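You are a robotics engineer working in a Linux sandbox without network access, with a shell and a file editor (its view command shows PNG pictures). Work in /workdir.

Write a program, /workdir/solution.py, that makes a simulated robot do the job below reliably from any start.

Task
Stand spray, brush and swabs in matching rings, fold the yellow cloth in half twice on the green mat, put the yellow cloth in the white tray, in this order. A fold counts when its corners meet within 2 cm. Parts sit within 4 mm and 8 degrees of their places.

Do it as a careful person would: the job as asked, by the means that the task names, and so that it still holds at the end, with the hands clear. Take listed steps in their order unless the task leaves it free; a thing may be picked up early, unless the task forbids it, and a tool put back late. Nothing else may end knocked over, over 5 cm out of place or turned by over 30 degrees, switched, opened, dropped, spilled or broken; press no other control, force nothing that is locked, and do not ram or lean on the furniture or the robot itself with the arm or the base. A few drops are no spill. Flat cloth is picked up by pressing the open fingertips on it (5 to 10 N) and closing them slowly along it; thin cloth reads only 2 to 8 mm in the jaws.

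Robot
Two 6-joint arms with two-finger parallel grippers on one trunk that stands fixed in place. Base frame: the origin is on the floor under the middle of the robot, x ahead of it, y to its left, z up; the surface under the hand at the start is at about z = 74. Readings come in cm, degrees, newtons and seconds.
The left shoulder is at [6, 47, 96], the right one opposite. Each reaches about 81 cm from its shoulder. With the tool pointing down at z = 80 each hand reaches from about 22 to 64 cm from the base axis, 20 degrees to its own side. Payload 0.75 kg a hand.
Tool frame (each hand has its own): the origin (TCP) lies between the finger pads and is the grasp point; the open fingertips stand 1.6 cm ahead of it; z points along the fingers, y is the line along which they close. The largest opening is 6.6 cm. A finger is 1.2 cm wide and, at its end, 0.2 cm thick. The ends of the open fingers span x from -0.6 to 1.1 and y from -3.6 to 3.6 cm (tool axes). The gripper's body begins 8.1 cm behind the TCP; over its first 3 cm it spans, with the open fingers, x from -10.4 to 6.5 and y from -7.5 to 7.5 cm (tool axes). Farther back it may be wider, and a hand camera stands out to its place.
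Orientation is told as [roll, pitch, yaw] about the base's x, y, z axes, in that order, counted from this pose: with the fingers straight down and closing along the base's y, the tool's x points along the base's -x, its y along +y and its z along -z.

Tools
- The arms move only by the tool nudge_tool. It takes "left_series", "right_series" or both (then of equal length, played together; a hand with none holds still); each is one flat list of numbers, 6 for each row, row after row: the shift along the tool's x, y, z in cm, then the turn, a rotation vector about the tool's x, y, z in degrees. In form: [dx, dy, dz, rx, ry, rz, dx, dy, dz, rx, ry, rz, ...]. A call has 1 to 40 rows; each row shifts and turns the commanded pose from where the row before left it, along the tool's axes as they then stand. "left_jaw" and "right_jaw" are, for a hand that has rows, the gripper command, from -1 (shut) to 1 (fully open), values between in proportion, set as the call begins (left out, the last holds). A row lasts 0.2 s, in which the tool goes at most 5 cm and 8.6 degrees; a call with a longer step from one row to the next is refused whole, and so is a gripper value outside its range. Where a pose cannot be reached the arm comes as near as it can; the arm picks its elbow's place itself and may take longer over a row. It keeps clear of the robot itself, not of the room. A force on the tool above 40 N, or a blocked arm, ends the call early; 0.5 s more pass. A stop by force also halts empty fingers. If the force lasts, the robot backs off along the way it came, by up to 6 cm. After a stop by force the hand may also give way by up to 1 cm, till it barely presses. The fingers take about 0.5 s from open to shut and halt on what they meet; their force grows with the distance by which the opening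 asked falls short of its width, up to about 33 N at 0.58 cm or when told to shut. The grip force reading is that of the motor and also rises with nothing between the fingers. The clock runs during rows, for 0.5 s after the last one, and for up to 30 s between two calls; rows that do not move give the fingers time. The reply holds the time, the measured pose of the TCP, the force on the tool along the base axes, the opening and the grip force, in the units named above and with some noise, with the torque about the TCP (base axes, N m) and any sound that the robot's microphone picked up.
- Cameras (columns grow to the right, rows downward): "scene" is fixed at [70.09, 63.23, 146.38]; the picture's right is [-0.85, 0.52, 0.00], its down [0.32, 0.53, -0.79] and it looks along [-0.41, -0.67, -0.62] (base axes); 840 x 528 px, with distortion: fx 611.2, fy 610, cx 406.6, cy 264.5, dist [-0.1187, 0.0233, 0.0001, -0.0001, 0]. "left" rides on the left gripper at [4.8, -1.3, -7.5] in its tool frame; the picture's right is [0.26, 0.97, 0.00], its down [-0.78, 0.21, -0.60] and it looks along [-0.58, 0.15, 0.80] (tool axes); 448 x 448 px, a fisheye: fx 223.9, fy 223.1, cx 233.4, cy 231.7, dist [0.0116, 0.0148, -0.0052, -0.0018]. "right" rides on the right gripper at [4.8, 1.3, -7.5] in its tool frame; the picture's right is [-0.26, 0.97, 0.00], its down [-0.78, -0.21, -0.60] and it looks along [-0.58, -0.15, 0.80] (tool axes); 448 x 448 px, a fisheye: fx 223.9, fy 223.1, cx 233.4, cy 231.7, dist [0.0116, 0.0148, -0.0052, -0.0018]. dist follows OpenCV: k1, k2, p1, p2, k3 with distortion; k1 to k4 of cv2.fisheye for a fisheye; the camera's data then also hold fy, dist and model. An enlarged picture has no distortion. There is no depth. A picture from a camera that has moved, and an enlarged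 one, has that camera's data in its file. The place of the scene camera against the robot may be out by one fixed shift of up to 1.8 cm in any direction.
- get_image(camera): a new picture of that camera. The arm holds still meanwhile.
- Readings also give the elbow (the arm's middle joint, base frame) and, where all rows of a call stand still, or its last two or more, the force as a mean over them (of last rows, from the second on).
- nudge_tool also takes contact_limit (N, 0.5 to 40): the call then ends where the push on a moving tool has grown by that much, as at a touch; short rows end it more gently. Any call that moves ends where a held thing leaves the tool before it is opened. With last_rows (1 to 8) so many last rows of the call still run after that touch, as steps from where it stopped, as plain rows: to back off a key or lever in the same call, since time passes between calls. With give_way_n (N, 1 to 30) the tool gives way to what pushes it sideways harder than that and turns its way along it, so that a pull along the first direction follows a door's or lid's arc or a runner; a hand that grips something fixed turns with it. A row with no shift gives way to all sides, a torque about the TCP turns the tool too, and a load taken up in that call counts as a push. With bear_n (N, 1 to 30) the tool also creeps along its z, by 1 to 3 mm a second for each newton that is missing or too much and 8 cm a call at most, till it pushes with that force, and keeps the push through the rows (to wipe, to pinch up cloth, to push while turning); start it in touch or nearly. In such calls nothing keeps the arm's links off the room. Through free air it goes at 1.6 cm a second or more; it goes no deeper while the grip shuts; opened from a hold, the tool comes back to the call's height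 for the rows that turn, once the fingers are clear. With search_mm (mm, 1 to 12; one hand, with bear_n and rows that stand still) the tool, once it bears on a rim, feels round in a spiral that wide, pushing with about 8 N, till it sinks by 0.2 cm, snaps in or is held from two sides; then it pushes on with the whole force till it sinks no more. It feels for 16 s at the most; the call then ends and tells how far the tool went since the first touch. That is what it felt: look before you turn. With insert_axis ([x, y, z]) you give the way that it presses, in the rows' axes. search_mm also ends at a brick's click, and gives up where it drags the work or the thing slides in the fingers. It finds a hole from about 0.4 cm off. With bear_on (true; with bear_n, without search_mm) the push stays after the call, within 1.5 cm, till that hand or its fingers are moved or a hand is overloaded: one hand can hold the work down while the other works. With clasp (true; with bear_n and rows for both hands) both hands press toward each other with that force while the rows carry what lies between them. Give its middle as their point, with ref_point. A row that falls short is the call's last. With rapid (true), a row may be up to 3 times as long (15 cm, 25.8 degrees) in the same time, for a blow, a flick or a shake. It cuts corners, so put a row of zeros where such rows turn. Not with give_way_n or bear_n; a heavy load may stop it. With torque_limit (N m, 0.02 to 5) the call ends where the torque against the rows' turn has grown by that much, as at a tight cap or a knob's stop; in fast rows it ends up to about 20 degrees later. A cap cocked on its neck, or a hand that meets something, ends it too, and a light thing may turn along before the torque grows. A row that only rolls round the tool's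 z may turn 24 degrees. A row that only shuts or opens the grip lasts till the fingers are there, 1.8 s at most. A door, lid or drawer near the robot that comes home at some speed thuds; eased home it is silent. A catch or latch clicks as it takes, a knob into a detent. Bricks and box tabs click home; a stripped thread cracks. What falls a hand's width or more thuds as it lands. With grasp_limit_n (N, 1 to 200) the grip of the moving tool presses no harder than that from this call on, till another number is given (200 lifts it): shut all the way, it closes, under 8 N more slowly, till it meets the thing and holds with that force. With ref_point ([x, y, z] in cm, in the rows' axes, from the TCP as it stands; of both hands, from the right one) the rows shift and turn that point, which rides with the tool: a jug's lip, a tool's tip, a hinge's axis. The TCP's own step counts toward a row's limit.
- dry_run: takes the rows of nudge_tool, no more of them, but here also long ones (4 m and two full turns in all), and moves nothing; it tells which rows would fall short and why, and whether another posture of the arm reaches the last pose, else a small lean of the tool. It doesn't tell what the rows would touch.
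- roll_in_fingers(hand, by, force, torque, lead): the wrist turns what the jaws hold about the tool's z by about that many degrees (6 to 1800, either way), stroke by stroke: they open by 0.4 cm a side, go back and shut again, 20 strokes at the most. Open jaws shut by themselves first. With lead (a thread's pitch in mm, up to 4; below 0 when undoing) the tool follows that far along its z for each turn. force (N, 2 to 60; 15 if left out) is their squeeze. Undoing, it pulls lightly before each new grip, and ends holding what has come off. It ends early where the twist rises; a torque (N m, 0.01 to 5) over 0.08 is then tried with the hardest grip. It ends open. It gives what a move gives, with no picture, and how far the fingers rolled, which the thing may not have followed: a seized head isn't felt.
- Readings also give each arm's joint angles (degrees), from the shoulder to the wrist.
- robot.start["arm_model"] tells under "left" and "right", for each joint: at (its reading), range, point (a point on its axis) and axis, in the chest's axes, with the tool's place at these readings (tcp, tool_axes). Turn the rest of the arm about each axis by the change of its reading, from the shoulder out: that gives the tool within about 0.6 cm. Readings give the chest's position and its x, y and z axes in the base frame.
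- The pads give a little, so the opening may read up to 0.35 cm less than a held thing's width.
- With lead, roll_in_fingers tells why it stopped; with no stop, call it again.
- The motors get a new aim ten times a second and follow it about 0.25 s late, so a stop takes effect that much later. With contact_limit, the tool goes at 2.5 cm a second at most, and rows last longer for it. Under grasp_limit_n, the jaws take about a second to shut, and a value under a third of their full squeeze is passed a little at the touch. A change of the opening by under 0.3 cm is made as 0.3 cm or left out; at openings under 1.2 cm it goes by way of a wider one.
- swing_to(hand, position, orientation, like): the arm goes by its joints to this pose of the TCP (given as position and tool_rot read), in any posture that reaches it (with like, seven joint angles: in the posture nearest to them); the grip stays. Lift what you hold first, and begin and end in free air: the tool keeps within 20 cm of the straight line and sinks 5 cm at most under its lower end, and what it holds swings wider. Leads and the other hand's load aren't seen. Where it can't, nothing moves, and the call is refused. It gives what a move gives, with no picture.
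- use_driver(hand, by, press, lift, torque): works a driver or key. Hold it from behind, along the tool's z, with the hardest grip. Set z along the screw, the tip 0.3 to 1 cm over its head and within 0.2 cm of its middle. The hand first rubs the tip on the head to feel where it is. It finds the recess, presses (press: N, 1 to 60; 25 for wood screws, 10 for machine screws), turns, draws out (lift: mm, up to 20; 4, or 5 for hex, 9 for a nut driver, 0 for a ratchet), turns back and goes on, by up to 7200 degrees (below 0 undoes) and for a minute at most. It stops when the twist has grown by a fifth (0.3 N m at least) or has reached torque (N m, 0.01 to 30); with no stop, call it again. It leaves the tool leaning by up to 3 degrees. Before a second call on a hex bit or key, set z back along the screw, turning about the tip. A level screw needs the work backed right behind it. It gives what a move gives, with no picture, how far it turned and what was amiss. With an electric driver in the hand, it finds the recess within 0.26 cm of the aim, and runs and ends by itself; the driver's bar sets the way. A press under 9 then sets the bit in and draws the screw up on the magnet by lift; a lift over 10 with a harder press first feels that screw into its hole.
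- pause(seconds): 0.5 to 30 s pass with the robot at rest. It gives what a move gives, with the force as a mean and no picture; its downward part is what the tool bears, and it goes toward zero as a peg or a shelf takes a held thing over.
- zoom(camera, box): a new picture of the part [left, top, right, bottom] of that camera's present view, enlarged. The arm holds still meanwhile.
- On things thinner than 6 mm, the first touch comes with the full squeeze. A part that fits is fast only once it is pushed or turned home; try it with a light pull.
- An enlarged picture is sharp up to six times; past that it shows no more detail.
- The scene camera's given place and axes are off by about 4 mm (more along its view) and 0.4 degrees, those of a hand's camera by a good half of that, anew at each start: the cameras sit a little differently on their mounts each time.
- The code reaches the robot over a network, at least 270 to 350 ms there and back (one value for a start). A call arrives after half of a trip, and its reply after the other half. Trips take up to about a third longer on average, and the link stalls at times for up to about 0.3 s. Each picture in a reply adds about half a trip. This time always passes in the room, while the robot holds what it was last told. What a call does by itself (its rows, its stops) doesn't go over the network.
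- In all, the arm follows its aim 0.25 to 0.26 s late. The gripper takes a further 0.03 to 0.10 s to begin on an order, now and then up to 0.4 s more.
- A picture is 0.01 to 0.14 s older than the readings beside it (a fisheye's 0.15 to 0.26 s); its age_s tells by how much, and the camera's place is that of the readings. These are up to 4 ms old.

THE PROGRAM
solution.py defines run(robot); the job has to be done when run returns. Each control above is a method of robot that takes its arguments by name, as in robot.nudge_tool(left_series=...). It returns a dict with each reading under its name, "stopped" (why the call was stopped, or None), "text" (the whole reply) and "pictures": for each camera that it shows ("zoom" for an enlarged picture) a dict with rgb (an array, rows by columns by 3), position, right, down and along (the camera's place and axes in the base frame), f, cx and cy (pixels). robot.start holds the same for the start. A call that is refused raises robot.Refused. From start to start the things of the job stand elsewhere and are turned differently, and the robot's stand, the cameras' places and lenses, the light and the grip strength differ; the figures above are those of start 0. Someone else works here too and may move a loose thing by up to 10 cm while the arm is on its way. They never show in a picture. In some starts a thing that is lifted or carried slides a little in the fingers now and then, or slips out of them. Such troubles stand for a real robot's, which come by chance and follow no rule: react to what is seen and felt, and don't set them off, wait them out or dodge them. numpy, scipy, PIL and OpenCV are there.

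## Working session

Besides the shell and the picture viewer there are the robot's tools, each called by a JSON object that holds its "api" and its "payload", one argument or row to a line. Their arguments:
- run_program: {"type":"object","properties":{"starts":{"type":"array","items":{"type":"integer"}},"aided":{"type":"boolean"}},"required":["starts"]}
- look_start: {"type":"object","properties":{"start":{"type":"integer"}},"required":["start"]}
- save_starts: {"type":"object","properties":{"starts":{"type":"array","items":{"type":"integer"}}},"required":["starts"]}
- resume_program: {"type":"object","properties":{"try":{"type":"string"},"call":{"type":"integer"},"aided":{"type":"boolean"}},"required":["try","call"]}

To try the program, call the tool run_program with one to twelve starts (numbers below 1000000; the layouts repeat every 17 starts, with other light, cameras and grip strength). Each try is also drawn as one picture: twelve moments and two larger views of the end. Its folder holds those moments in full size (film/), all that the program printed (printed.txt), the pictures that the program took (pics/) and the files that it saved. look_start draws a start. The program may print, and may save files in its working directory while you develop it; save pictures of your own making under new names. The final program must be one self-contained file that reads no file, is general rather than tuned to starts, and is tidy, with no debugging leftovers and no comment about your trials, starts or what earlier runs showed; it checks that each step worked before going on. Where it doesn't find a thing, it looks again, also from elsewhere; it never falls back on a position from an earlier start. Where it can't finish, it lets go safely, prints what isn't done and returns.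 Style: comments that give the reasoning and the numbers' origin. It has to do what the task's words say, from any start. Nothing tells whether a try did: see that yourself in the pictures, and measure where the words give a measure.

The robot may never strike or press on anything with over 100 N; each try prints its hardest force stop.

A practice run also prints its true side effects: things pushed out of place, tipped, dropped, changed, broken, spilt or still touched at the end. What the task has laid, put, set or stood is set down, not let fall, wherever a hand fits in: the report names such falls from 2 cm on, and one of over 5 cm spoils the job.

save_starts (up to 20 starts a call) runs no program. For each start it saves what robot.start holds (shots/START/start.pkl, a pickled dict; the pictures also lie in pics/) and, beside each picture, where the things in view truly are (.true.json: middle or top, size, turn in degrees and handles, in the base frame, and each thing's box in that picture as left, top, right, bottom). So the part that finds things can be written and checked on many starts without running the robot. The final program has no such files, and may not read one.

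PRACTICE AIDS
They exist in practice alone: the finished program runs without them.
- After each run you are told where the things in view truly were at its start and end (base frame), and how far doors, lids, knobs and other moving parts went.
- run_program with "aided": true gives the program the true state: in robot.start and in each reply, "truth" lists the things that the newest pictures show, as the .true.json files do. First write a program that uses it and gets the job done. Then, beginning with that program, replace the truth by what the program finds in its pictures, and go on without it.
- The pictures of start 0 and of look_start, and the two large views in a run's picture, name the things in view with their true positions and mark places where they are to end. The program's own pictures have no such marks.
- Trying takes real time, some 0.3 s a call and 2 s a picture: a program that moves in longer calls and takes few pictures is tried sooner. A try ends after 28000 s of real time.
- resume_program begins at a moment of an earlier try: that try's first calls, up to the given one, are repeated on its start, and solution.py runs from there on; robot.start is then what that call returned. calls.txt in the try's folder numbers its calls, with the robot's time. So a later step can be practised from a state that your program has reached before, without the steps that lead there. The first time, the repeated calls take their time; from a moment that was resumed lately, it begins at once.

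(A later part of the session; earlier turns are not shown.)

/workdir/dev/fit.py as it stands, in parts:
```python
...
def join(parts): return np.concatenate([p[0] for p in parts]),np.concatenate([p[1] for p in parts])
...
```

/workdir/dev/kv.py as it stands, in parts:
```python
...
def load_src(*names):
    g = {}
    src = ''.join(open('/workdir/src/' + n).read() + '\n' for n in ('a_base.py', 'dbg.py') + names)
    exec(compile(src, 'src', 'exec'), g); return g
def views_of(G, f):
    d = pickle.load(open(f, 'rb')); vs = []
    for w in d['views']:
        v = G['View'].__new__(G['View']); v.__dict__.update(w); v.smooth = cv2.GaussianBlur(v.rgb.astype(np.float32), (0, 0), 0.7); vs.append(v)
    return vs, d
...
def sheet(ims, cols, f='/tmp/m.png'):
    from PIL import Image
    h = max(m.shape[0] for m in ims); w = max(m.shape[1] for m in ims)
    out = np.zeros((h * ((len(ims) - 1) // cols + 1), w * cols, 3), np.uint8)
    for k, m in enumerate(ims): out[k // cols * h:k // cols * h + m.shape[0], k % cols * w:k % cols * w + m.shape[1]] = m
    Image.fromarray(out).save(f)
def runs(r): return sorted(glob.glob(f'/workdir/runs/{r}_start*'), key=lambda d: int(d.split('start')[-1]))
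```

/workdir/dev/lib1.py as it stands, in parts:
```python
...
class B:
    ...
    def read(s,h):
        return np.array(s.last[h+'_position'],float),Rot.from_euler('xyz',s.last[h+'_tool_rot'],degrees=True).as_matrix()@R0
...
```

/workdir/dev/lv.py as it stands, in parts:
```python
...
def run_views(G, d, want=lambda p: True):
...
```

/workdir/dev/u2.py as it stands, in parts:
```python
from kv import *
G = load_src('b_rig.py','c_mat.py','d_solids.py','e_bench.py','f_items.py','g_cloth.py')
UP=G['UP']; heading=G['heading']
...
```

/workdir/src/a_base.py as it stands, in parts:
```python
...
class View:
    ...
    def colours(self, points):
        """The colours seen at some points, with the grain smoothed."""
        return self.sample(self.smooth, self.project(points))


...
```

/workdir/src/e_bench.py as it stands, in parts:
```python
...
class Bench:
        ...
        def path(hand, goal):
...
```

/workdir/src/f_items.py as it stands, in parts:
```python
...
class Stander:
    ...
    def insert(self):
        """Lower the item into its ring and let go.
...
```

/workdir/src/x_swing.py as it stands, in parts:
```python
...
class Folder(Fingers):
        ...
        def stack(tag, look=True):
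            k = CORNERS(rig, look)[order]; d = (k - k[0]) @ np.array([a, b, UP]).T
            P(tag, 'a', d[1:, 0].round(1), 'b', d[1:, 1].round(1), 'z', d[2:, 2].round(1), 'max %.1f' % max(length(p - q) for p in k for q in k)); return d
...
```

```bash
cd /workdir && python3 - <<'E'
import glob,re,numpy as np
for r in ('044','046','047','048','050'):
    print('run',r)
    for d in sorted(glob.glob(f'runs/{r}_start*'),key=lambda d:int(d.split('start')[-1])):
        try: T=open(d+'/out.txt').read()
        except: continue
        if 'NIP' not in T: continue
        s=int(d.split('start')[-1])
        if r=='047' and s//17%8 not in (0,1,4): continue
        pre=T[T.index('SEE 1'):T.index('NIP')]
        tl=re.findall(r'touch (l|r)\w+ (\S+) \[([^\]]*)\] \[([^\]]*)\]',pre)
        lips=re.findall(r'lips (l|r)\w+ \[([^\]]*)\] \[([^\]]*)\]',T)[:2]
        q=[ (l[1].split()[1] if r!='048' else l[2].split()[1]+'/'+l[2].split()[2]) for l in lips]
        print(' ',s%17, q, [(t[1],t[2].split()[0]) for t in tl], re.findall(r'NIP (.*)',T)[0], 'H' if 'held thing' in pre else '', re.findall(r'SEE 1 .*\] (\S+)',T)[0])
E
```

```text
run 044
  0 [] [('0', '-0.08'), ('0', '-0.2')] [0.22, 0.24]  5.3
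  2 [] [('0', '-0.02'), ('0', '0.31')] [0.28, 0.23]  6.3
  3 [] [('0', '-0.23'), ('0', '-0.03')] [0.24, 0.21]  4.6
  5 [] [('0', '0.06'), ('0', '-0.03')] [0.19, 0.24]  9.1
  6 [] [('0', '0.02'), ('0', '0.12')] [0.28, 0.23]  4.9
  7 [] [('0', '0.04'), ('0', '-0.07')] [0.19, 0.22]  0.0
  8 [] [('0', '0.13'), ('0', '0.11')] [0.25, 0.28]  3.4
  10 [] [('0', '0.13'), ('0', '-0.02')] [0.25, 0.28]  3.7
  10 [] [('0', '-0.09'), ('0', '0.06')] [0.24, 0.26]  3.0
  13 [] [('0', '0.05'), ('0', '0.03')] [0.0, 0.27] H 4.1
  11 [] [('0', '0.03'), ('0', '0.02')] [0.22, 0.0] H 7.1
  14 [] [('0', '0.11'), ('0', '0.18')] [0.27, 0.25]  4.9
run 046
  0 ['0.', '0.4'] [('0', '-0.08'), ('0', '-0.13')] [0.24, 0.24]  5.4
  2 ['0.', '0.3'] [('0', '-0.12'), ('0', '0.06')] [0.2, 0.24]  5.7
  4 ['2.8', '-0.1'] [('0', '0.'), ('0', '0.01')] [0.22, 0.27]  3.4
  6 ['0.1', '-2.6'] [('0', '0.02'), ('0', '0.13')] [0.17, 0.2]  4.9
  8 ['0.1', '0.2'] [('0', '-0.23'), ('0', '0.26')] [0.24, 0.24]  2.9
  10 ['-2.6', '-2.4'] [('0', '0.14'), ('0', '0.35')] [0.18, 0.25]  3.0
  12 ['3.1', '3.'] [('0', '0.'), ('0', '0.07')] [0.23, 0.2]  7.7
  14 ['3.5', '3.5'] [('0', '-0.05'), ('0', '-0.07')] [0.22, 0.22]  4.6
  16 ['0.1', '-2.9'] [('0', '0.02'), ('0', '0.12')] [0.26, 0.0] H 4.5
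  1 ['0.1', '-0.'] [('0', '-0.06'), ('0', '-0.16')] [0.22, 0.25]  0.0
  3 ['2.8', '0.'] [('0', '-0.04'), ('0', '-0.21')] [0.24, 0.24]  4.5
  5 ['0.3', '-2.8'] [('0', '0.01'), ('0', '-0.13')] [0.24, 0.24]  9.1
run 047
  0 ['0.', '0.2'] [('0', '0.06'), ('0', '-0.04')] [0.24, 0.24]  5.4
  2 ['0.', '0.'] [('0', '-0.02'), ('0', '0.01')] [0.27, 0.27]  5.7
  8 ['0.1', '0.4'] [('0', '-0.28'), ('0', '0.24')] [0.16, 0.24]  2.9
  16 ['-0.', '0.2'] [('0', '0.03'), ('0', '0.14')] [0.22, 0.22]  4.5
  1 ['0.1', '0.1'] [('0', '0.01'), ('0', '-0.15')] [0.25, 0.18]  0.0
run 048
  9 ['0.2/0.1', '0.1/0.1'] [('0', '-0.01'), ('0', '0.05')] [0.27, 0.23]  5.5
  10 ['3.3/0.6', '0.1/-0.1'] [('0', '-0.02'), ('0', '-0.')] [0.0, 0.2] H 3.0
  11 ['3.3/-5.3', '-0./-0.3'] [('0', '0.01'), ('0', '0.04')] [0.0, 0.23] H 6.7
  12 ['0.2/-0.2', '0.1/0.'] [('0', '-0.01'), ('0', '0.35')] [0.23, 0.0] H 7.6
  13 ['0.2/-0.2', '0.1/-0.2'] [('0', '0.04'), ('0', '-0.06')] [0.19, 0.0] H 3.8
  14 ['0.8/-1.3', '0.1/-0.1'] [('0', '0.15'), ('0', '0.02')] [0.0, 0.23] H 4.6
  15 ['0.1/-0.6', '0.1/0.1'] [('0', '0.07'), ('0', '0.05')] [0.23, 0.22]  1.5
  16 ['0.1/-0.7', '0.1/-1.1'] [('0', '0.35'), ('0', '0.07')] [0.26, 0.26]  4.1
  0 ['0.2/-0.2', '0.1/0.1'] [('0', '0.1'), ('0', '0.03')] [0.22, 0.22]  4.8
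  1 ['0.2/-0.1', '0.1/0.1'] [('0', '-0.04'), ('0', '0.01')] [0.69, 0.22]  -0.4
  2 ['0.2/-0.9', '0./0.3'] [('0', '0.03'), ('0', '-0.1')] [0.16, 0.2]  5.7
run 050
  0 ['0.1', '-0.1'] [('0', '-0.14'), ('0', '-0.05')] [0.23, 0.23]  5.3
  1 ['3.6', '1.9'] [('0', '-0.07'), ('0', '0.43')] [0.24, 0.24]  -0.7
  2 ['0.6', '0.2'] [('0', '-0.05'), ('0', '-0.25')] [0.17, 0.23]  6.7
  3 ['0.', '0.2'] [('0', '-0.23'), ('0', '0.13')] [0.27, 0.27]  4.1
  4 ['3.4', '-0.2'] [('0', '0.23'), ('0', '-0.13')] [0.21, 0.24]  1.8
  5 ['0.', '0.'] [('0', '-0.08'), ('0', '0.04')] [0.26, 0.24]  10.1
  6 ['-3.1', '0.1'] [('0', '-0.02'), ('0', '-0.19')] [0.0, 0.22] H 5.2
  7 ['-1.6', '-0.1'] [('0', '0.05'), ('0', '0.15')] [0.21, 0.0] H -0.4
  8 ['-0.1', '0.'] [('0', '0.06'), ('0', '0.11')] [0.22, 0.0] H 3.0
  9 ['0.1', '0.'] [('0', '-0.16'), ('0', '-0.15')] [0.26, 0.26]  6.0
  10 ['3.6', '-0.1'] [('0', '0.06'), ('0', '-0.18')] [0.22, 0.24]  2.9
  11 ['-3.5', '0.3'] [('0', '-0.03'), ('0', '0.12')] [0.0, 0.26] H 7.1
```

```bash
cd /workdir && cat src/x_nip.py; grep -l 'NIPTEST\|DRAW' runs/0[23]*/out.txt 2>/dev/null | head -3; for r in 030 031 032 033 034 035 036 037 038 039 040 041 042; do f=$(ls -d runs/${r}_* | head -1); echo $r $(ls -d runs/${r}_* | wc -l) $(cut -d' ' -f3- $f/out.txt 2>/dev/null | awk '{print $1}' | sort | uniq -c | sort -rn | head -7 | awk '{print $2}' | tr '\n' ' '); done
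```

```text
V = dict(bias=(0, 0), LR=0)
def run(robot):
    global NIP
    robot = LOG.wrap(robot)
    try:
        NIP = (4.45, 3.7, 5.2)[VAR % 3]
        P('V', NIP); bench = Bench(robot); bench.survey()
        any(bench.see_tray(views) for views in bench.overviews(bench.beyond_tray()))
        F = Folder(bench); rig = bench.rig
        B = (0.3, -0.1, 0.6, 0.1, -0.4, 0.45, 0.9, -0.25)
        for n in range(6):
            V['bias'] = B[(n + VAR // 3 * 2) % 8], B[(n + 1 + VAR // 3 * 2) % 8]
            sheet = F.see(1); C0 = CORNERS(rig, False)
            touches = F.nip(rig.hands, sheet)
            if touches is None: P('none'); continue
            for t in touches:
                hand = t.hand; side = [0, 3] if hand.side > 0 else [1, 2]
                v = bench.locate(hand); C = CORNERS(rig, False); LOG.keep('nipped_' + hand.name, v, point=t.point)
                seen = [outermost(v, sheet.corners[k] - sheet.normals[k][0] * 1.5, sum(sheet.normals[k]), 3.0) for k in side]
                e = None if seen[0] is None or seen[1] is None else round(length(seen[1] - t.point) - length(seen[0] - t.point), 1)
                P('RES', n, hand.name[0], V['bias'][hand.side < 0], 'len %.1f' % length(C0[side[0]] - C0[side[1]]), 'gap', hand.opening, 'e', e, 'drawn', ((C - C0)[side] @ sheet.away).round(1), 'miss %.2f' % t.miss)
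                if n == 0: LOG.image(rig.enlarge(hand, v, [t.point], 4).rgb, 'ridge')
            for t in touches: t.spot = at_height(t.point, MAT_TOP + 0.2)
            rig.move({t.hand: [t.pose(t.spot - UP * 0.2, t.axes)] for t in touches}, step=0.6, pressing=True)
            rig.stay(hands_of(touches), 6, **bearing_down(touches, 6))
            for o in np.arange(1.2, 6.1, 0.8): rig.stay(hands_of(touches), 1, jaws=jaws_of(touches, o), **bearing_down(touches, 6))
            F.lift(touches, 3)
    except Exception as e:
        import traceback; P('TROUBLE', traceback.format_exc()[-700:])
    finally:
        LOG.save()
runs/039_start114/out.txt
runs/039_start132/out.txt
runs/039_start151/out.txt
030 12 text: locate rim PINCHED File EMPTY touch
031 12 locate touch rim swept PINCHED tray NIP
032 1 locate text: pressed over lifted [ wipe
033 1 locate File touch hover NIP ~~~~~~~~~~~~~^^^^^^^^^^ ~~~~~~~~~~~~^^
034 12 locate touch rim PINCHED tray swept size
035 12 locate touch text: swept drag DRAG1 rim
036 12 locate text: touch hover swept rim drag
037 6 locate touch hover NIP text: swept rim
038 12 locate touch File text: hover NIP
039 12 locate tray touch stance top SEE swept
040 12 locate lips touch SEE stance File DRAG1
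041 12 locate stance touch tray text: SEE NIP
042 9 locate stance touch RES SEE NIP tray
```

```bash
cd /workdir && python3 - <<'E'
import glob,re,numpy as np,collections
D=collections.defaultdict(list)
for d in sorted(glob.glob('runs/042_start*')):
    T=open(d+'/out.txt').read(); w=re.search(r' V (\S+)',T)[1]
    for m in re.finditer(r'RES (\d) (\w) (\S+) len (\S+) gap (\S+) e (\S+) drawn \[([^\]]*)\] miss (\S+)',T):
        dr=np.array(m[7].split(),float)
        D[w].append((round(float(m[3])+float(m[8]),2),m[2],int(m[1]),float(m[4]),float(m[5]),m[6],dr[0],dr[1]))
for w in D:
    print('NIP',w)
    print(' '.join(f'{x[0]}{x[1]}{x[2]}:len{x[3]},g{x[4]},e{x[5]}({x[6]},{x[7]});' for x in sorted(D[w])))
E
```

```text
NIP 4.45
-0.47l0:len32.3,g0.21,eNone(1.5,-2.3); -0.4l4:len24.2,g0.38,e2.4(3.3,0.1); -0.38l2:len28.6,g0.23,eNone(0.0,-0.7); -0.35r4:len26.2,g0.41,e2.3(2.9,-1.6); -0.33r1:len29.3,g0.27,eNone(-0.1,-0.5); -0.24r3:len25.5,g0.43,e2.6(2.8,0.0); -0.17l3:len27.9,g0.24,eNone(-0.1,-0.3); -0.13l5:len27.8,g0.21,eNone(-0.1,0.0); -0.06r4:len27.1,g0.27,eNone(0.2,0.0); -0.02l1:len28.7,g0.22,e0.9(1.4,0.4); 0.07r2:len27.6,g0.24,eNone(0.5,0.0); 0.12r0:len32.3,g0.29,eNone(1.9,-1.2); 0.17r3:len27.2,g0.21,eNone(0.1,0.0); 0.22r0:len32.3,g0.25,eNone(1.7,-1.3); 0.24l5:len22.1,g0.21,e-2.2(-0.1,0.0); 0.28l0:len32.2,g0.22,eNone(2.0,-1.5); 0.31l3:len25.0,g0.8,eNone(0.5,0.0); 0.32l1:len29.0,g0.25,eNone(0.0,-0.3); 0.37l1:len28.7,g0.27,eNone(0.3,0.0); 0.38r2:len28.7,g0.22,eNone(0.1,-0.1); 0.41l4:len27.8,g0.27,eNone(-0.0,-0.1); 0.51r4:len22.7,g0.27,e-1.7(0.7,-0.2); 0.56l0:len32.3,g0.25,eNone(1.8,-1.5); 0.56r0:len32.2,g0.21,eNone(1.9,-1.3); 0.68l3:len28.0,g0.23,eNone(0.0,0.2); 0.7l2:len27.3,g0.82,eNone(0.8,-1.3); 0.71r2:len25.6,g0.35,eNone(-0.3,-0.6); 0.79l2:len28.3,g0.21,eNone(0.3,0.0); 0.85r1:len28.4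,g0.21,eNone(0.8,0.0); 0.88r5:len26.9,g0.21,eNone(0.2,0.0); 0.91r1:len29.3,g0.34,e-1.9(2.0,-1.7); 0.92r3:len28.6,g0.31,eNone(1.1,-1.3); 0.97l4:len28.1,g0.22,eNone(-0.8,-0.1); 1.07r5:len22.9,g0.29,e-2.4(0.2,-0.8);
NIP 3.7
-0.48l0:len32.3,g0.0,eNone(0.2,-0.0); -0.42l4:len27.9,g0.23,eNone(-0.3,-0.3); -0.42r3:len26.9,g0.23,eNone(0.5,0.0); -0.36r2:len28.7,g0.26,eNone(0.0,-0.4); -0.35r1:len29.5,g0.23,eNone(1.0,-1.1); -0.27l1:len28.6,g0.27,e-0.1(-0.2,-0.6); -0.26l2:len27.4,g0.2,e0.6(0.3,0.0); -0.18l3:len27.8,g0.33,e1.8(2.0,0.1); -0.06r4:len28.5,g0.22,eNone(0.0,-0.2); -0.04r2:len27.5,g0.27,e0.9(1.1,-0.0); -0.04r4:len24.4,g0.23,e0.8(0.6,0.0); 0.01l5:len23.4,g0.33,e0.5(0.2,1.2); 0.03r0:len32.3,g0.23,eNone(1.9,-1.1); 0.11l5:len24.2,g0.0,e0.4(0.2,0.0); 0.16l3:len27.9,g0.27,eNone(-0.1,0.0); 0.19l1:len28.7,g0.2,e1.1(1.3,0.5); 0.2r0:len32.3,g0.23,eNone(2.0,-1.1); 0.22r3:len28.3,g0.22,eNone(-0.5,-0.3); 0.34l0:len32.3,g0.23,eNone(2.3,-1.5); 0.38l4:len26.1,g0.41,e-2.4(-0.1,-1.6); 0.46r0:len32.3,g0.26,eNone(1.9,-1.3); 0.47l3:len26.9,g0.33,eNone(0.6,-2.0); 0.47r5:len23.7,g0.86,e-0.3(1.0,0.0); 0.48l5:len28.0,g0.23,eNone(-0.2,-0.8); 0.49l1:len30.8,g0.18,eNone(2.0,-0.5); 0.53r4:len26.1,g0.27,eNone(0.9,0.0); 0.62l2:len28.2,g0.23,eNone(0.2,0.1); 0.62r5:len28.3,g0.18,eNone(-0.1,-1.8); 0.71l0:len32.3,g0.2,eNone(2.6,-1.0); 0.75r1:len28.6,g0.23,eNone(0.8,0.1); 0.75r2:len27.3,g0.23,eNone(1.4,0.0); 0.9l4:len24.4,g0.23,eNone(0.2,0.0); 0.95r5:len25.2,g0.27,e-0.7(1.5,0.1); 0.97r1:len29.4,g0.26,eNone(0.4,-0.4); 1.0l2:len28.7,g0.22,eNone(0.0,-0.9); 1.23r3:len25.8,g0.26,eNone(1.5,0.1);
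NIP 5.2
-0.44l4:len28.4,g0.27,e0.7(0.3,-0.6); -0.42l3:len27.3,g0.25,e3.9(3.5,0.0); -0.4l2:len24.3,g0.94,e-1.0(0.2,-1.2); -0.32r3:len26.5,g0.78,e1.4(-0.1,0.0); -0.31l0:len32.3,g0.22,eNone(1.6,-2.1); -0.3r1:len26.6,g0.24,e2.4(1.7,0.0); -0.24l5:len21.4,g0.82,e2.2(1.0,0.0); -0.2r2:len27.5,g0.31,e0.4(2.1,-2.1); -0.14l1:len28.8,g0.27,eNone(0.5,-0.1); -0.11r0:len32.2,g0.27,e2.2(2.3,-1.4); -0.1r4:len24.5,g0.36,e2.4(2.7,0.0); 0.13l1:len28.6,g0.41,e0.8(3.0,-1.1); 0.14r0:len32.3,g0.24,e1.3(3.3,-2.2); 0.18l3:len28.4,g0.24,eNone(0.0,0.0); 0.21r2:len27.7,g0.27,e-0.3(1.0,-0.8); 0.24l0:len32.2,g0.21,eNone(2.0,-1.3); 0.24l5:len27.4,g0.24,eNone(0.7,-0.5); 0.26r3:len23.1,g0.37,e-0.4(0.2,0.1); 0.47r0:len32.3,g0.25,eNone(1.5,-2.0); 0.48l2:len28.3,g0.24,eNone(-0.1,0.1); 0.54r5:len22.1,g0.0,e-1.7(-0.4,0.0); 0.55l3:len22.5,g0.24,e-1.0(0.4,0.0); 0.6r4:len26.6,g0.72,e0.4(1.2,0.0); 0.63l1:len28.6,g0.19,eNone(0.8,-0.5); 0.64r2:len24.7,g0.36,eNone(0.1,0.0); 0.7l0:len32.2,g0.26,eNone(1.7,-2.0); 0.84r1:len28.4,g0.21,e-0.7(0.6,0.0); 0.85l2:len27.3,g0.22,eNone(0.2,0.2); 0.88l4:len22.1,g0.32,e-1.9(0.5,0.0); 0.97r1:len29.2,g0.22,eNone(-0.1,-1.7); 1.01r3:len24.8,g0.24,e-1.3(0.6,0.0); 1.13r5:len26.1,g0.24,eNone(0.2,0.0);
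```

```bash
cd /workdir && ls runs/040_start*/ | head -14 | tr '\n' ' '; for r in 031 034 035 036 037 039 040 041 043 044 046 047; do d=$(ls -d runs/${r}_* | head -1); echo "== $r $(grep -hE '^NIP *=|middle = corners.mean' $d/solution.py 2>/dev/null | cut -c1-60 | tr '\n' ' ')"; for d in runs/${r}_*; do grep -hE 'lips' $d/out.txt | head -2 | sed -E 's/.*lips //; s/left/L/; s/right/R/; s/ +/ /g' | cut -c1-26 | tr '\n' ' '; echo -n '|'; done | cut -c1-700; echo; done
```

```text
runs/040_start1/: calls.txt dbg_012_map.png dbg_029_map.png dbg_042_map.png dbg_055_map.png dbg_068_map.png film film.png keep_012_see.pkl keep_015_hover1_left.pkl keep_015_hover1_right.pkl keep_029_see.pkl keep_030_lips_left.pkl == 031 
||||||||||||

== 034             middle = corners.mean(0); middle = middle + side 
||||||||||||

== 035             middle = corners.mean(0); middle = middle + side 
||||||||||||

== 036             middle = corners.mean(0); middle = middle + side 
||||||||||||

== 037             middle = corners.mean(0); middle = middle + side 
||||||

== 039 NIP = 4.45           # fingers this far apart gather a ridge         middle = corners.mean(0) + along * V['bias'][hand.si 
||||||||||||

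== 040 NIP = 4.45           # fingers this far apart gather a ridge         middle = corners.mean(0) + along * V['bias'][hand.si 
L true [ 3.5 -2.1] w 13.36 R true [ 0. -2.3] w 15.86  |L true [-0.2 -0.7] w 15.68 R true [-0.1 -0.7] w 16.13 |L true [-0.3 0.4] w 15.57  R true [2.9 0.4] w 17.2 in |L true [-0.3 -0.8] w 15.76 R true [ 0.1 -0.7] w 16.05 ||L true [-0. -0.8] w 15.92  R true [ 0.2 -0.7] w 16.1  ||L true [ 2.7 -2.8] w 17.06 R true [-0.9 -2.5] w 15.25 |L true [-0.1 -0.8] w 15.9  R true [-0.1 -0.7] w 15.98 |L true [ 0.1 -2.2] w 16.0  R true [-2.2 -2.1] w 16.29 |L true [-0.3 -0.8] w 15.75 R true [-0.1 -0.7] w 16.02 |L true [ 2.7 -1.8] w 14.47 R true [-0.2 -1.8] w 16.12 |

== 041 NIP = 4.45           # fingers this far apart gather a ridge         middle = corners.mean(0) + along * V['bias'][hand.si 
L true [6.1 0.3] w 14.3 R true [-1.8 -2.8] w 15.4 |L true [-1.2 -1.8] w 15.5 R true [-2.9 -1.6] w 17.3 |L true [-0.1 -1. ] w 16.3 R true [ 0.1 -0.9] w 16.3 |L true [-2.7 -0.9] w 17.2 R true [-2.6 -0.8] w 17.3 |L true [-2.4 0.4] w 16.7 R true [0.2 0.4] w 16.3 |L true [-0.1 -2. ] w 16.1 R true [-1.7 -1.9] w 16.5 |L true [-2.7 -0.8] w 16.9 R true [-2.7 -0.8] w 17.5 |L true [-2.9 -0.9] w 17.2 R true [-2.6 -0.8] w 17.6 |L true [-2.7 -0.6] w 17.1 R true [-2.2 -0.5] w 17.2 |L true [ 0.3 -1.2] w 16.3 R true [ 1. -1.5] w 14.8 |L true [ 2.8 -2.6] w 16.9 R true [-2.1 -2.6] w 16.8 |L true [-2.8 -1.1] w 16.9 R true [-2.8 -0.9] w 17.4 |

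== 043 NIP = 3.75           # fingers this far apart raise one ridg         middle = corners.mean(0) + along * 0.25   # the ridg 
|L [ 0. -0.7] w 16.2 R [ 0. -0.6] w 16.4 |L [-0. -0.8] w 16.2 R [ 0.2 -0.7] w 16.4 |||||||L [ 0.1 -1.1] w 16.1 R [-0. -0.9] w 16.4 |||

== 044 NIP = 3.75           # fingers this far apart raise one ridg         middle = corners.mean(0) + along * 0.25   # the ridg 
L [-0.1 -1. ] w 16.3 R [-0. -0.9] w 16.2 |L [-0. -0.8] w 16.1 R [-0. -0.7] w 16.3 |L [ 0.1 -0.8] w 16.2 R [ 0.1 -0.8] w 16.4 |L [ 0. -0.7] w 16.0 R [ 0.1 -0.6] w 16.3 |L [ 0. -0.7] w 16.1 R [ 0.2 -0.6] w 16.4 |L [ 0.3 -0.7] w 16.1 R [ 0.8 -0.6] w 16.6 |L [ 0. -0.9] w 16.2 R [ 0.1 -0.8] w 16.2 |L [ 0.1 -0.8] w 16.2 R [ 0.1 -0.8] w 16.5 |L [ 0. -0.9] w 16.0 R [ 0. -0.8] w 16.5 |L [-0.6 -0.8] w 14.7 R [ 0. -0.6] w 16.2 |L [0.1 0.4] w 16.3 R [3.1 0.5] w 18.0 |L [ 0. -0.8] w 16.0 R [ 0.1 -0.7] w 16.4 |

== 046 NIP = 3.75           # fingers this far apart raise one ridg         middle = corners.mean(0) + along * 0.25   # the ridg 
L [-0.6 0. ] [ 0.5 0.2 -0. R [-0.6 0.4] [0.1 0.1 0.5] |L [-0.7 0. ] [0.6 0.3 0.2] R [-0.6 0.3] [-0. 0.1 0.2] |L [-2.1 2.8] [-0.3 2.9 2.1 R [-2.1 -0.1] [-0.1 0.2 0. |L [-2.1 0.1] [1.9 0.1 0. ] R [-2.1 -2.6] [-0.1 2.5 1. |L [-0.8 0.1] [0.7 0.2 0.2] R [-0.7 0.2] [0. 0.1 0. ] |L [-0.9 -2.6] [0.3 2.4 1.  R [-0.7 -2.4] [-0. 2.5 1.8 |L [-0.9 3.1] [-0.3 3.3 2.6 R [-1. 3.] [-0. 0.1 2.9] |L None R None |L [-2.2 0.1] [ 1.9 0.1 -0. R [-2.1 -2.9] [-0.2 2.8 1. |L [-1. 0.1] [ 0.8 0.2 -0.3 R [-0.9 -0. ] [-0. 0.1 -0. |L [-2. 2.8] [-0.3 2.9 1.9] R [-1.9 0. ] [-0.1 0.2 0.3 |L [-2.1 0.3] [1.8 0.1 0. ] R [-2. -2.8] [-0.1 2.7 1.4 |

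== 047 NIP = 3.75           # fingers this far apart raise one ridg         middle = corners.mean(0) + along * 0.25   # the ridg 
L [-0.8 0. ] [ 0.6 0.3 -0. R [-0.7 0.2] [0. 0.1 0.4 0 |L [-1. 0.] [ 0.9 0.3 0.1 - R [-0.9 0. ] [-0. 0.1 -0.1 |L [-2.1 3. ] [-0.1 0.1 2.2 R [-2. 0.9] [-0.1 0.2 0.2  |L [-2. 0.] [1.8 0.1 0. 0.  R [-2. -2.6] [-0.1 2.6 1.6 |L [-0.7 0.1] [ 0.6 0.3 0.4 R [-0.6 0.4] [-0. 0.2 0.1  |L [-0.8 -2.7] [ 0.3 2.5 0. R [-0.7 -2.7] [-0.1 2.6 2. |L [-1. 3.1] [-0.1 0.2 2.6  R [-1. 2.7] [-0. 0.1 2.7 2 |L [ 2. -3.] [-0.3 0.2 -0.4 R [2. 4.1] [ 0.2 -0. 2.3 2 |L [-0.9 -0. ] [ 0.7 0.1 -0 R [-0.6 0.2] [-0.1 0.1 -2. |L [-0.9 0.1] [ 0.7 0.2 -0. R [-0.8 0.1] [ 0. 0.1 -0.1 |L [-2.1 2.8] [-0.1 0.1 1.7 R [-2.1 -0.3] [-0.1 0.2 0. |L [-2.1 0.1] [ 1.8 0.2 -0. R [-2. -2.7] [-0.1 2.7 1.7 |
```

```bash
cd /workdir && python3 - <<'E'
import sys; sys.path.insert(0,'dev')
from kv import *
G=load_src()
ims=[]
for d in runs('042')[:2]:
    for tag in ('hover1_left','hover1_right','nipped_left','nipped_right'):
        f=sorted(glob.glob(d+f'/keep_*_{tag}.pkl'))[0]
        v=views_of(G,f)[0][0]; ims.append(cv2.resize(v.rgb,(400,400)))
sheet(ims,4)
E
```

```text
(no output)
```

View /tmp/m.png

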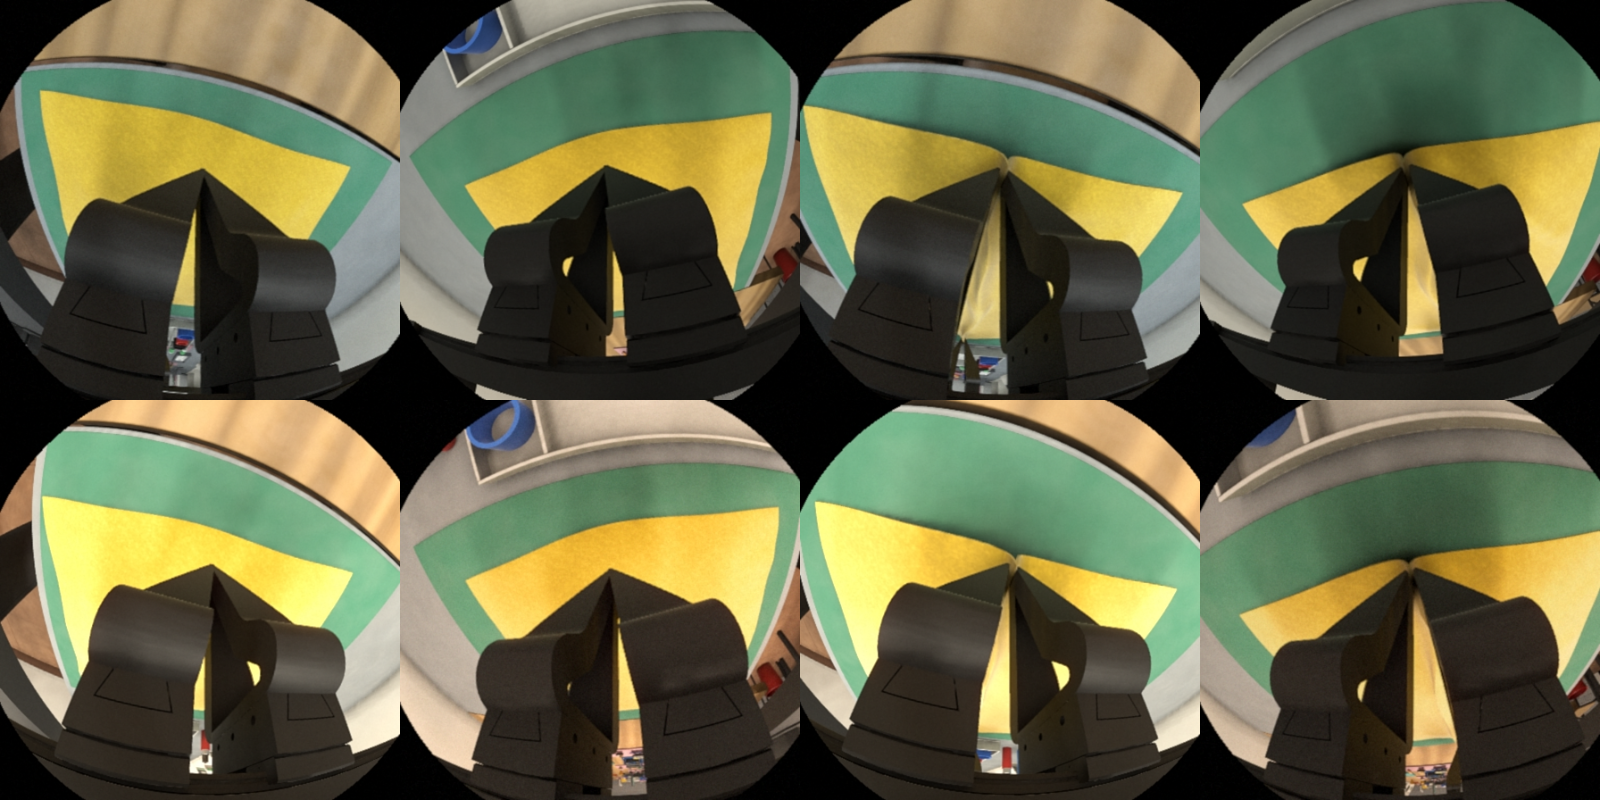

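```bash
cd /workdir && cat > dev/tip.py <<'E'
import sys; sys.path.insert(0,'dev')
from kv import *; from lv import *
G=load_src('b_rig.py','c_mat.py','d_solids.py','e_bench.py','f_items.py','g_cloth.py')
def apex(v,pose):
    point,axes=pose
    ys=np.arange(-1,1.001,0.02); xs=np.arange(1.6,-0.4,-0.02)
    L=np.stack(np.broadcast_arrays(xs[None,:],ys[:,None],1.6),-1)
    c=v.colours(point+L@axes.T).sum(-1)
    dark=c<(c.max()+c.min())/2*0.8
    first=np.where(dark.any(1),dark.argmax(1),999)
    k=first<=first.min()+5
    return ys[k].mean(), xs[first.min()]
rows=[]
for r,off in (('043',.25),('044',.25),('046',.25),('047',.25),('048',.5),('050',.5)):
    for d in runs(r):
        try: T=open(d+'/out.txt').read()
        except: continue
        if 'NIP' not in T: continue
        s=int(d.split('start')[-1])
        bias=(0,0)
        m=re.search(r' V \(([^)]*)\)',T)
        if m: bias=eval(m[1])
        pre=T[T.index('SEE 1'):T.index('NIP')]
        tl=re.findall(r'#(\d+) t=\S+ +touch (l|r)\w+ (\S+) \[([^\]]*)\] \[([^\]]*)\]',pre)
        if len(tl)<2: continue
        n=int(tl[0][0]); gaps=eval(re.findall(r'NIP (.*)',T)[0])
        lips=re.findall(r'lips (l|r)\w+ \[([^\]]*)\](?: \[([^\]]*)\])?',T)[:2]
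        try: vs=[(v,p) for v,p in run_views(G,d,lambda p:p['cam']!='scene' and n-4<=p['n']<n and not p['zoom'])]
        except Exception as e: print(d,'x'); continue
        for k,(v,p) in enumerate(vs[-2:]):
            y,x=apex(v,p['pose']); dx=(p['pose'][1][:,1]*y)[0]
            if len(lips)<2: continue
            q=float(lips[k][1].split()[0 if r<'045' else 1]) if r!='048' else -float(lips[k][2].split()[1])
            miss=float(tl[k][3].split()[0])
            rows.append((p['cam'][0],round(off+bias[k]+miss+dx,2),round(off+bias[k]+miss,2),round(dx,2),round(x,2),gaps[k],q,r))
for h in 'lr':
    R=sorted(x for x in rows if x[0]==h)
    print(h,'dx sd',np.std([x[3] for x in R]).round(2),np.mean([x[3] for x in R]).round(2),'x',np.mean([x[4] for x in R]).round(2),np.std([x[4] for x in R]).round(2))
    print(' '.join(f"{x[1]}({x[2]}){'E' if x[5]<0.12 else '' if abs(x[6])<1.2 else '!%+.0f'%x[6]}" for x in R))
E
python3 dev/tip.py
```

```text
l dx sd 0.17 0.04 x 0.88 0.15
-1.22(-1.14)!+3 -1.14(-1.05)!+3 -1.13(-1.06)!+3 -1.12(-1.05)!+3 -0.85(-1.09)!+3 -0.81(-1.09)!+3 -0.07(0.19) -0.02(-0.03) 0.04(0.02) 0.04(0.27) 0.05(0.14) 0.05(0.28) 0.06(0.16) 0.11(0.19) 0.11(0.3)E 0.12(0.02) 0.13(0.17) 0.14(0.23) 0.17(0.26) 0.19(0.56) 0.26(0.48)E 0.29(0.13) 0.29(0.31) 0.33(0.27) 0.33(0.43)!+4 0.36(0.27) 0.36(0.31) 0.38(0.38) 0.4(0.26) 0.4(0.49) 0.41(0.32) 0.42(0.34) 0.43(0.17) 0.44(0.23) 0.44(0.24) 0.45(0.42) 0.46(0.29) 0.47(0.27) 0.47(0.28) 0.51(0.57) 0.52(0.45) 0.52(0.56)!+4 0.53(0.85) 0.54(0.38) 0.54(0.49) 0.54(0.51)E 0.55(0.36) 0.55(0.53) 0.55(0.55)!-2 0.57(0.36) 0.63(0.24) 0.64(0.47)E 0.64(0.54) 0.68(0.48)E 0.68(0.73)!+3 0.69(0.46) 0.72(0.65)E 0.79(0.6) 1.57(1.5)!+4 1.67(1.6)!-3 1.88(1.49)!-3 2.11(1.69)!-3
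r dx sd 0.14 0.05 x 0.84 0.16
-1.09(-1.13)!+3 -1.09(-1.12)!+4 -1.09(-1.11)!+4 -0.91(-0.98)!+3 0.02(0.53) 0.04(0.05) 0.08(0.12) 0.13(-0.02) 0.13(0.28) 0.15(0.27)E 0.16(0.21) 0.17(0.18) 0.21(0.04) 0.22(0.09) 0.24(0.1) 0.25(0.22) 0.25(0.43) 0.29(0.23) 0.31(0.25) 0.31(0.28) 0.31(0.35) 0.32(0.31) 0.32(0.37) 0.35(0.22) 0.35(0.37)E 0.36(0.39) 0.37(0.36) 0.42(0.56) 0.43(0.31) 0.44(0.54) 0.45(0.61)E 0.46(0.26) 0.46(0.32) 0.47(0.26) 0.5(0.54) 0.5(0.57) 0.51(0.31) 0.51(0.4) 0.52(0.37) 0.52(0.55) 0.53(0.52) 0.55(0.31) 0.55(0.35) 0.55(0.62) 0.61(0.43) 0.61(0.44)E 0.61(0.49) 0.62(0.45) 0.65(0.51) 0.65(0.51) 0.68(0.63) 0.74(0.55) 0.83(0.5) 0.91(0.65)E 1.02(0.93)!+2 1.06(0.85)E 1.54(1.42)!-3 1.56(1.66)!-3 1.58(1.68)!-3 1.68(1.53)!-3 1.81(1.63)!-3 2.1(1.9)!-2
```

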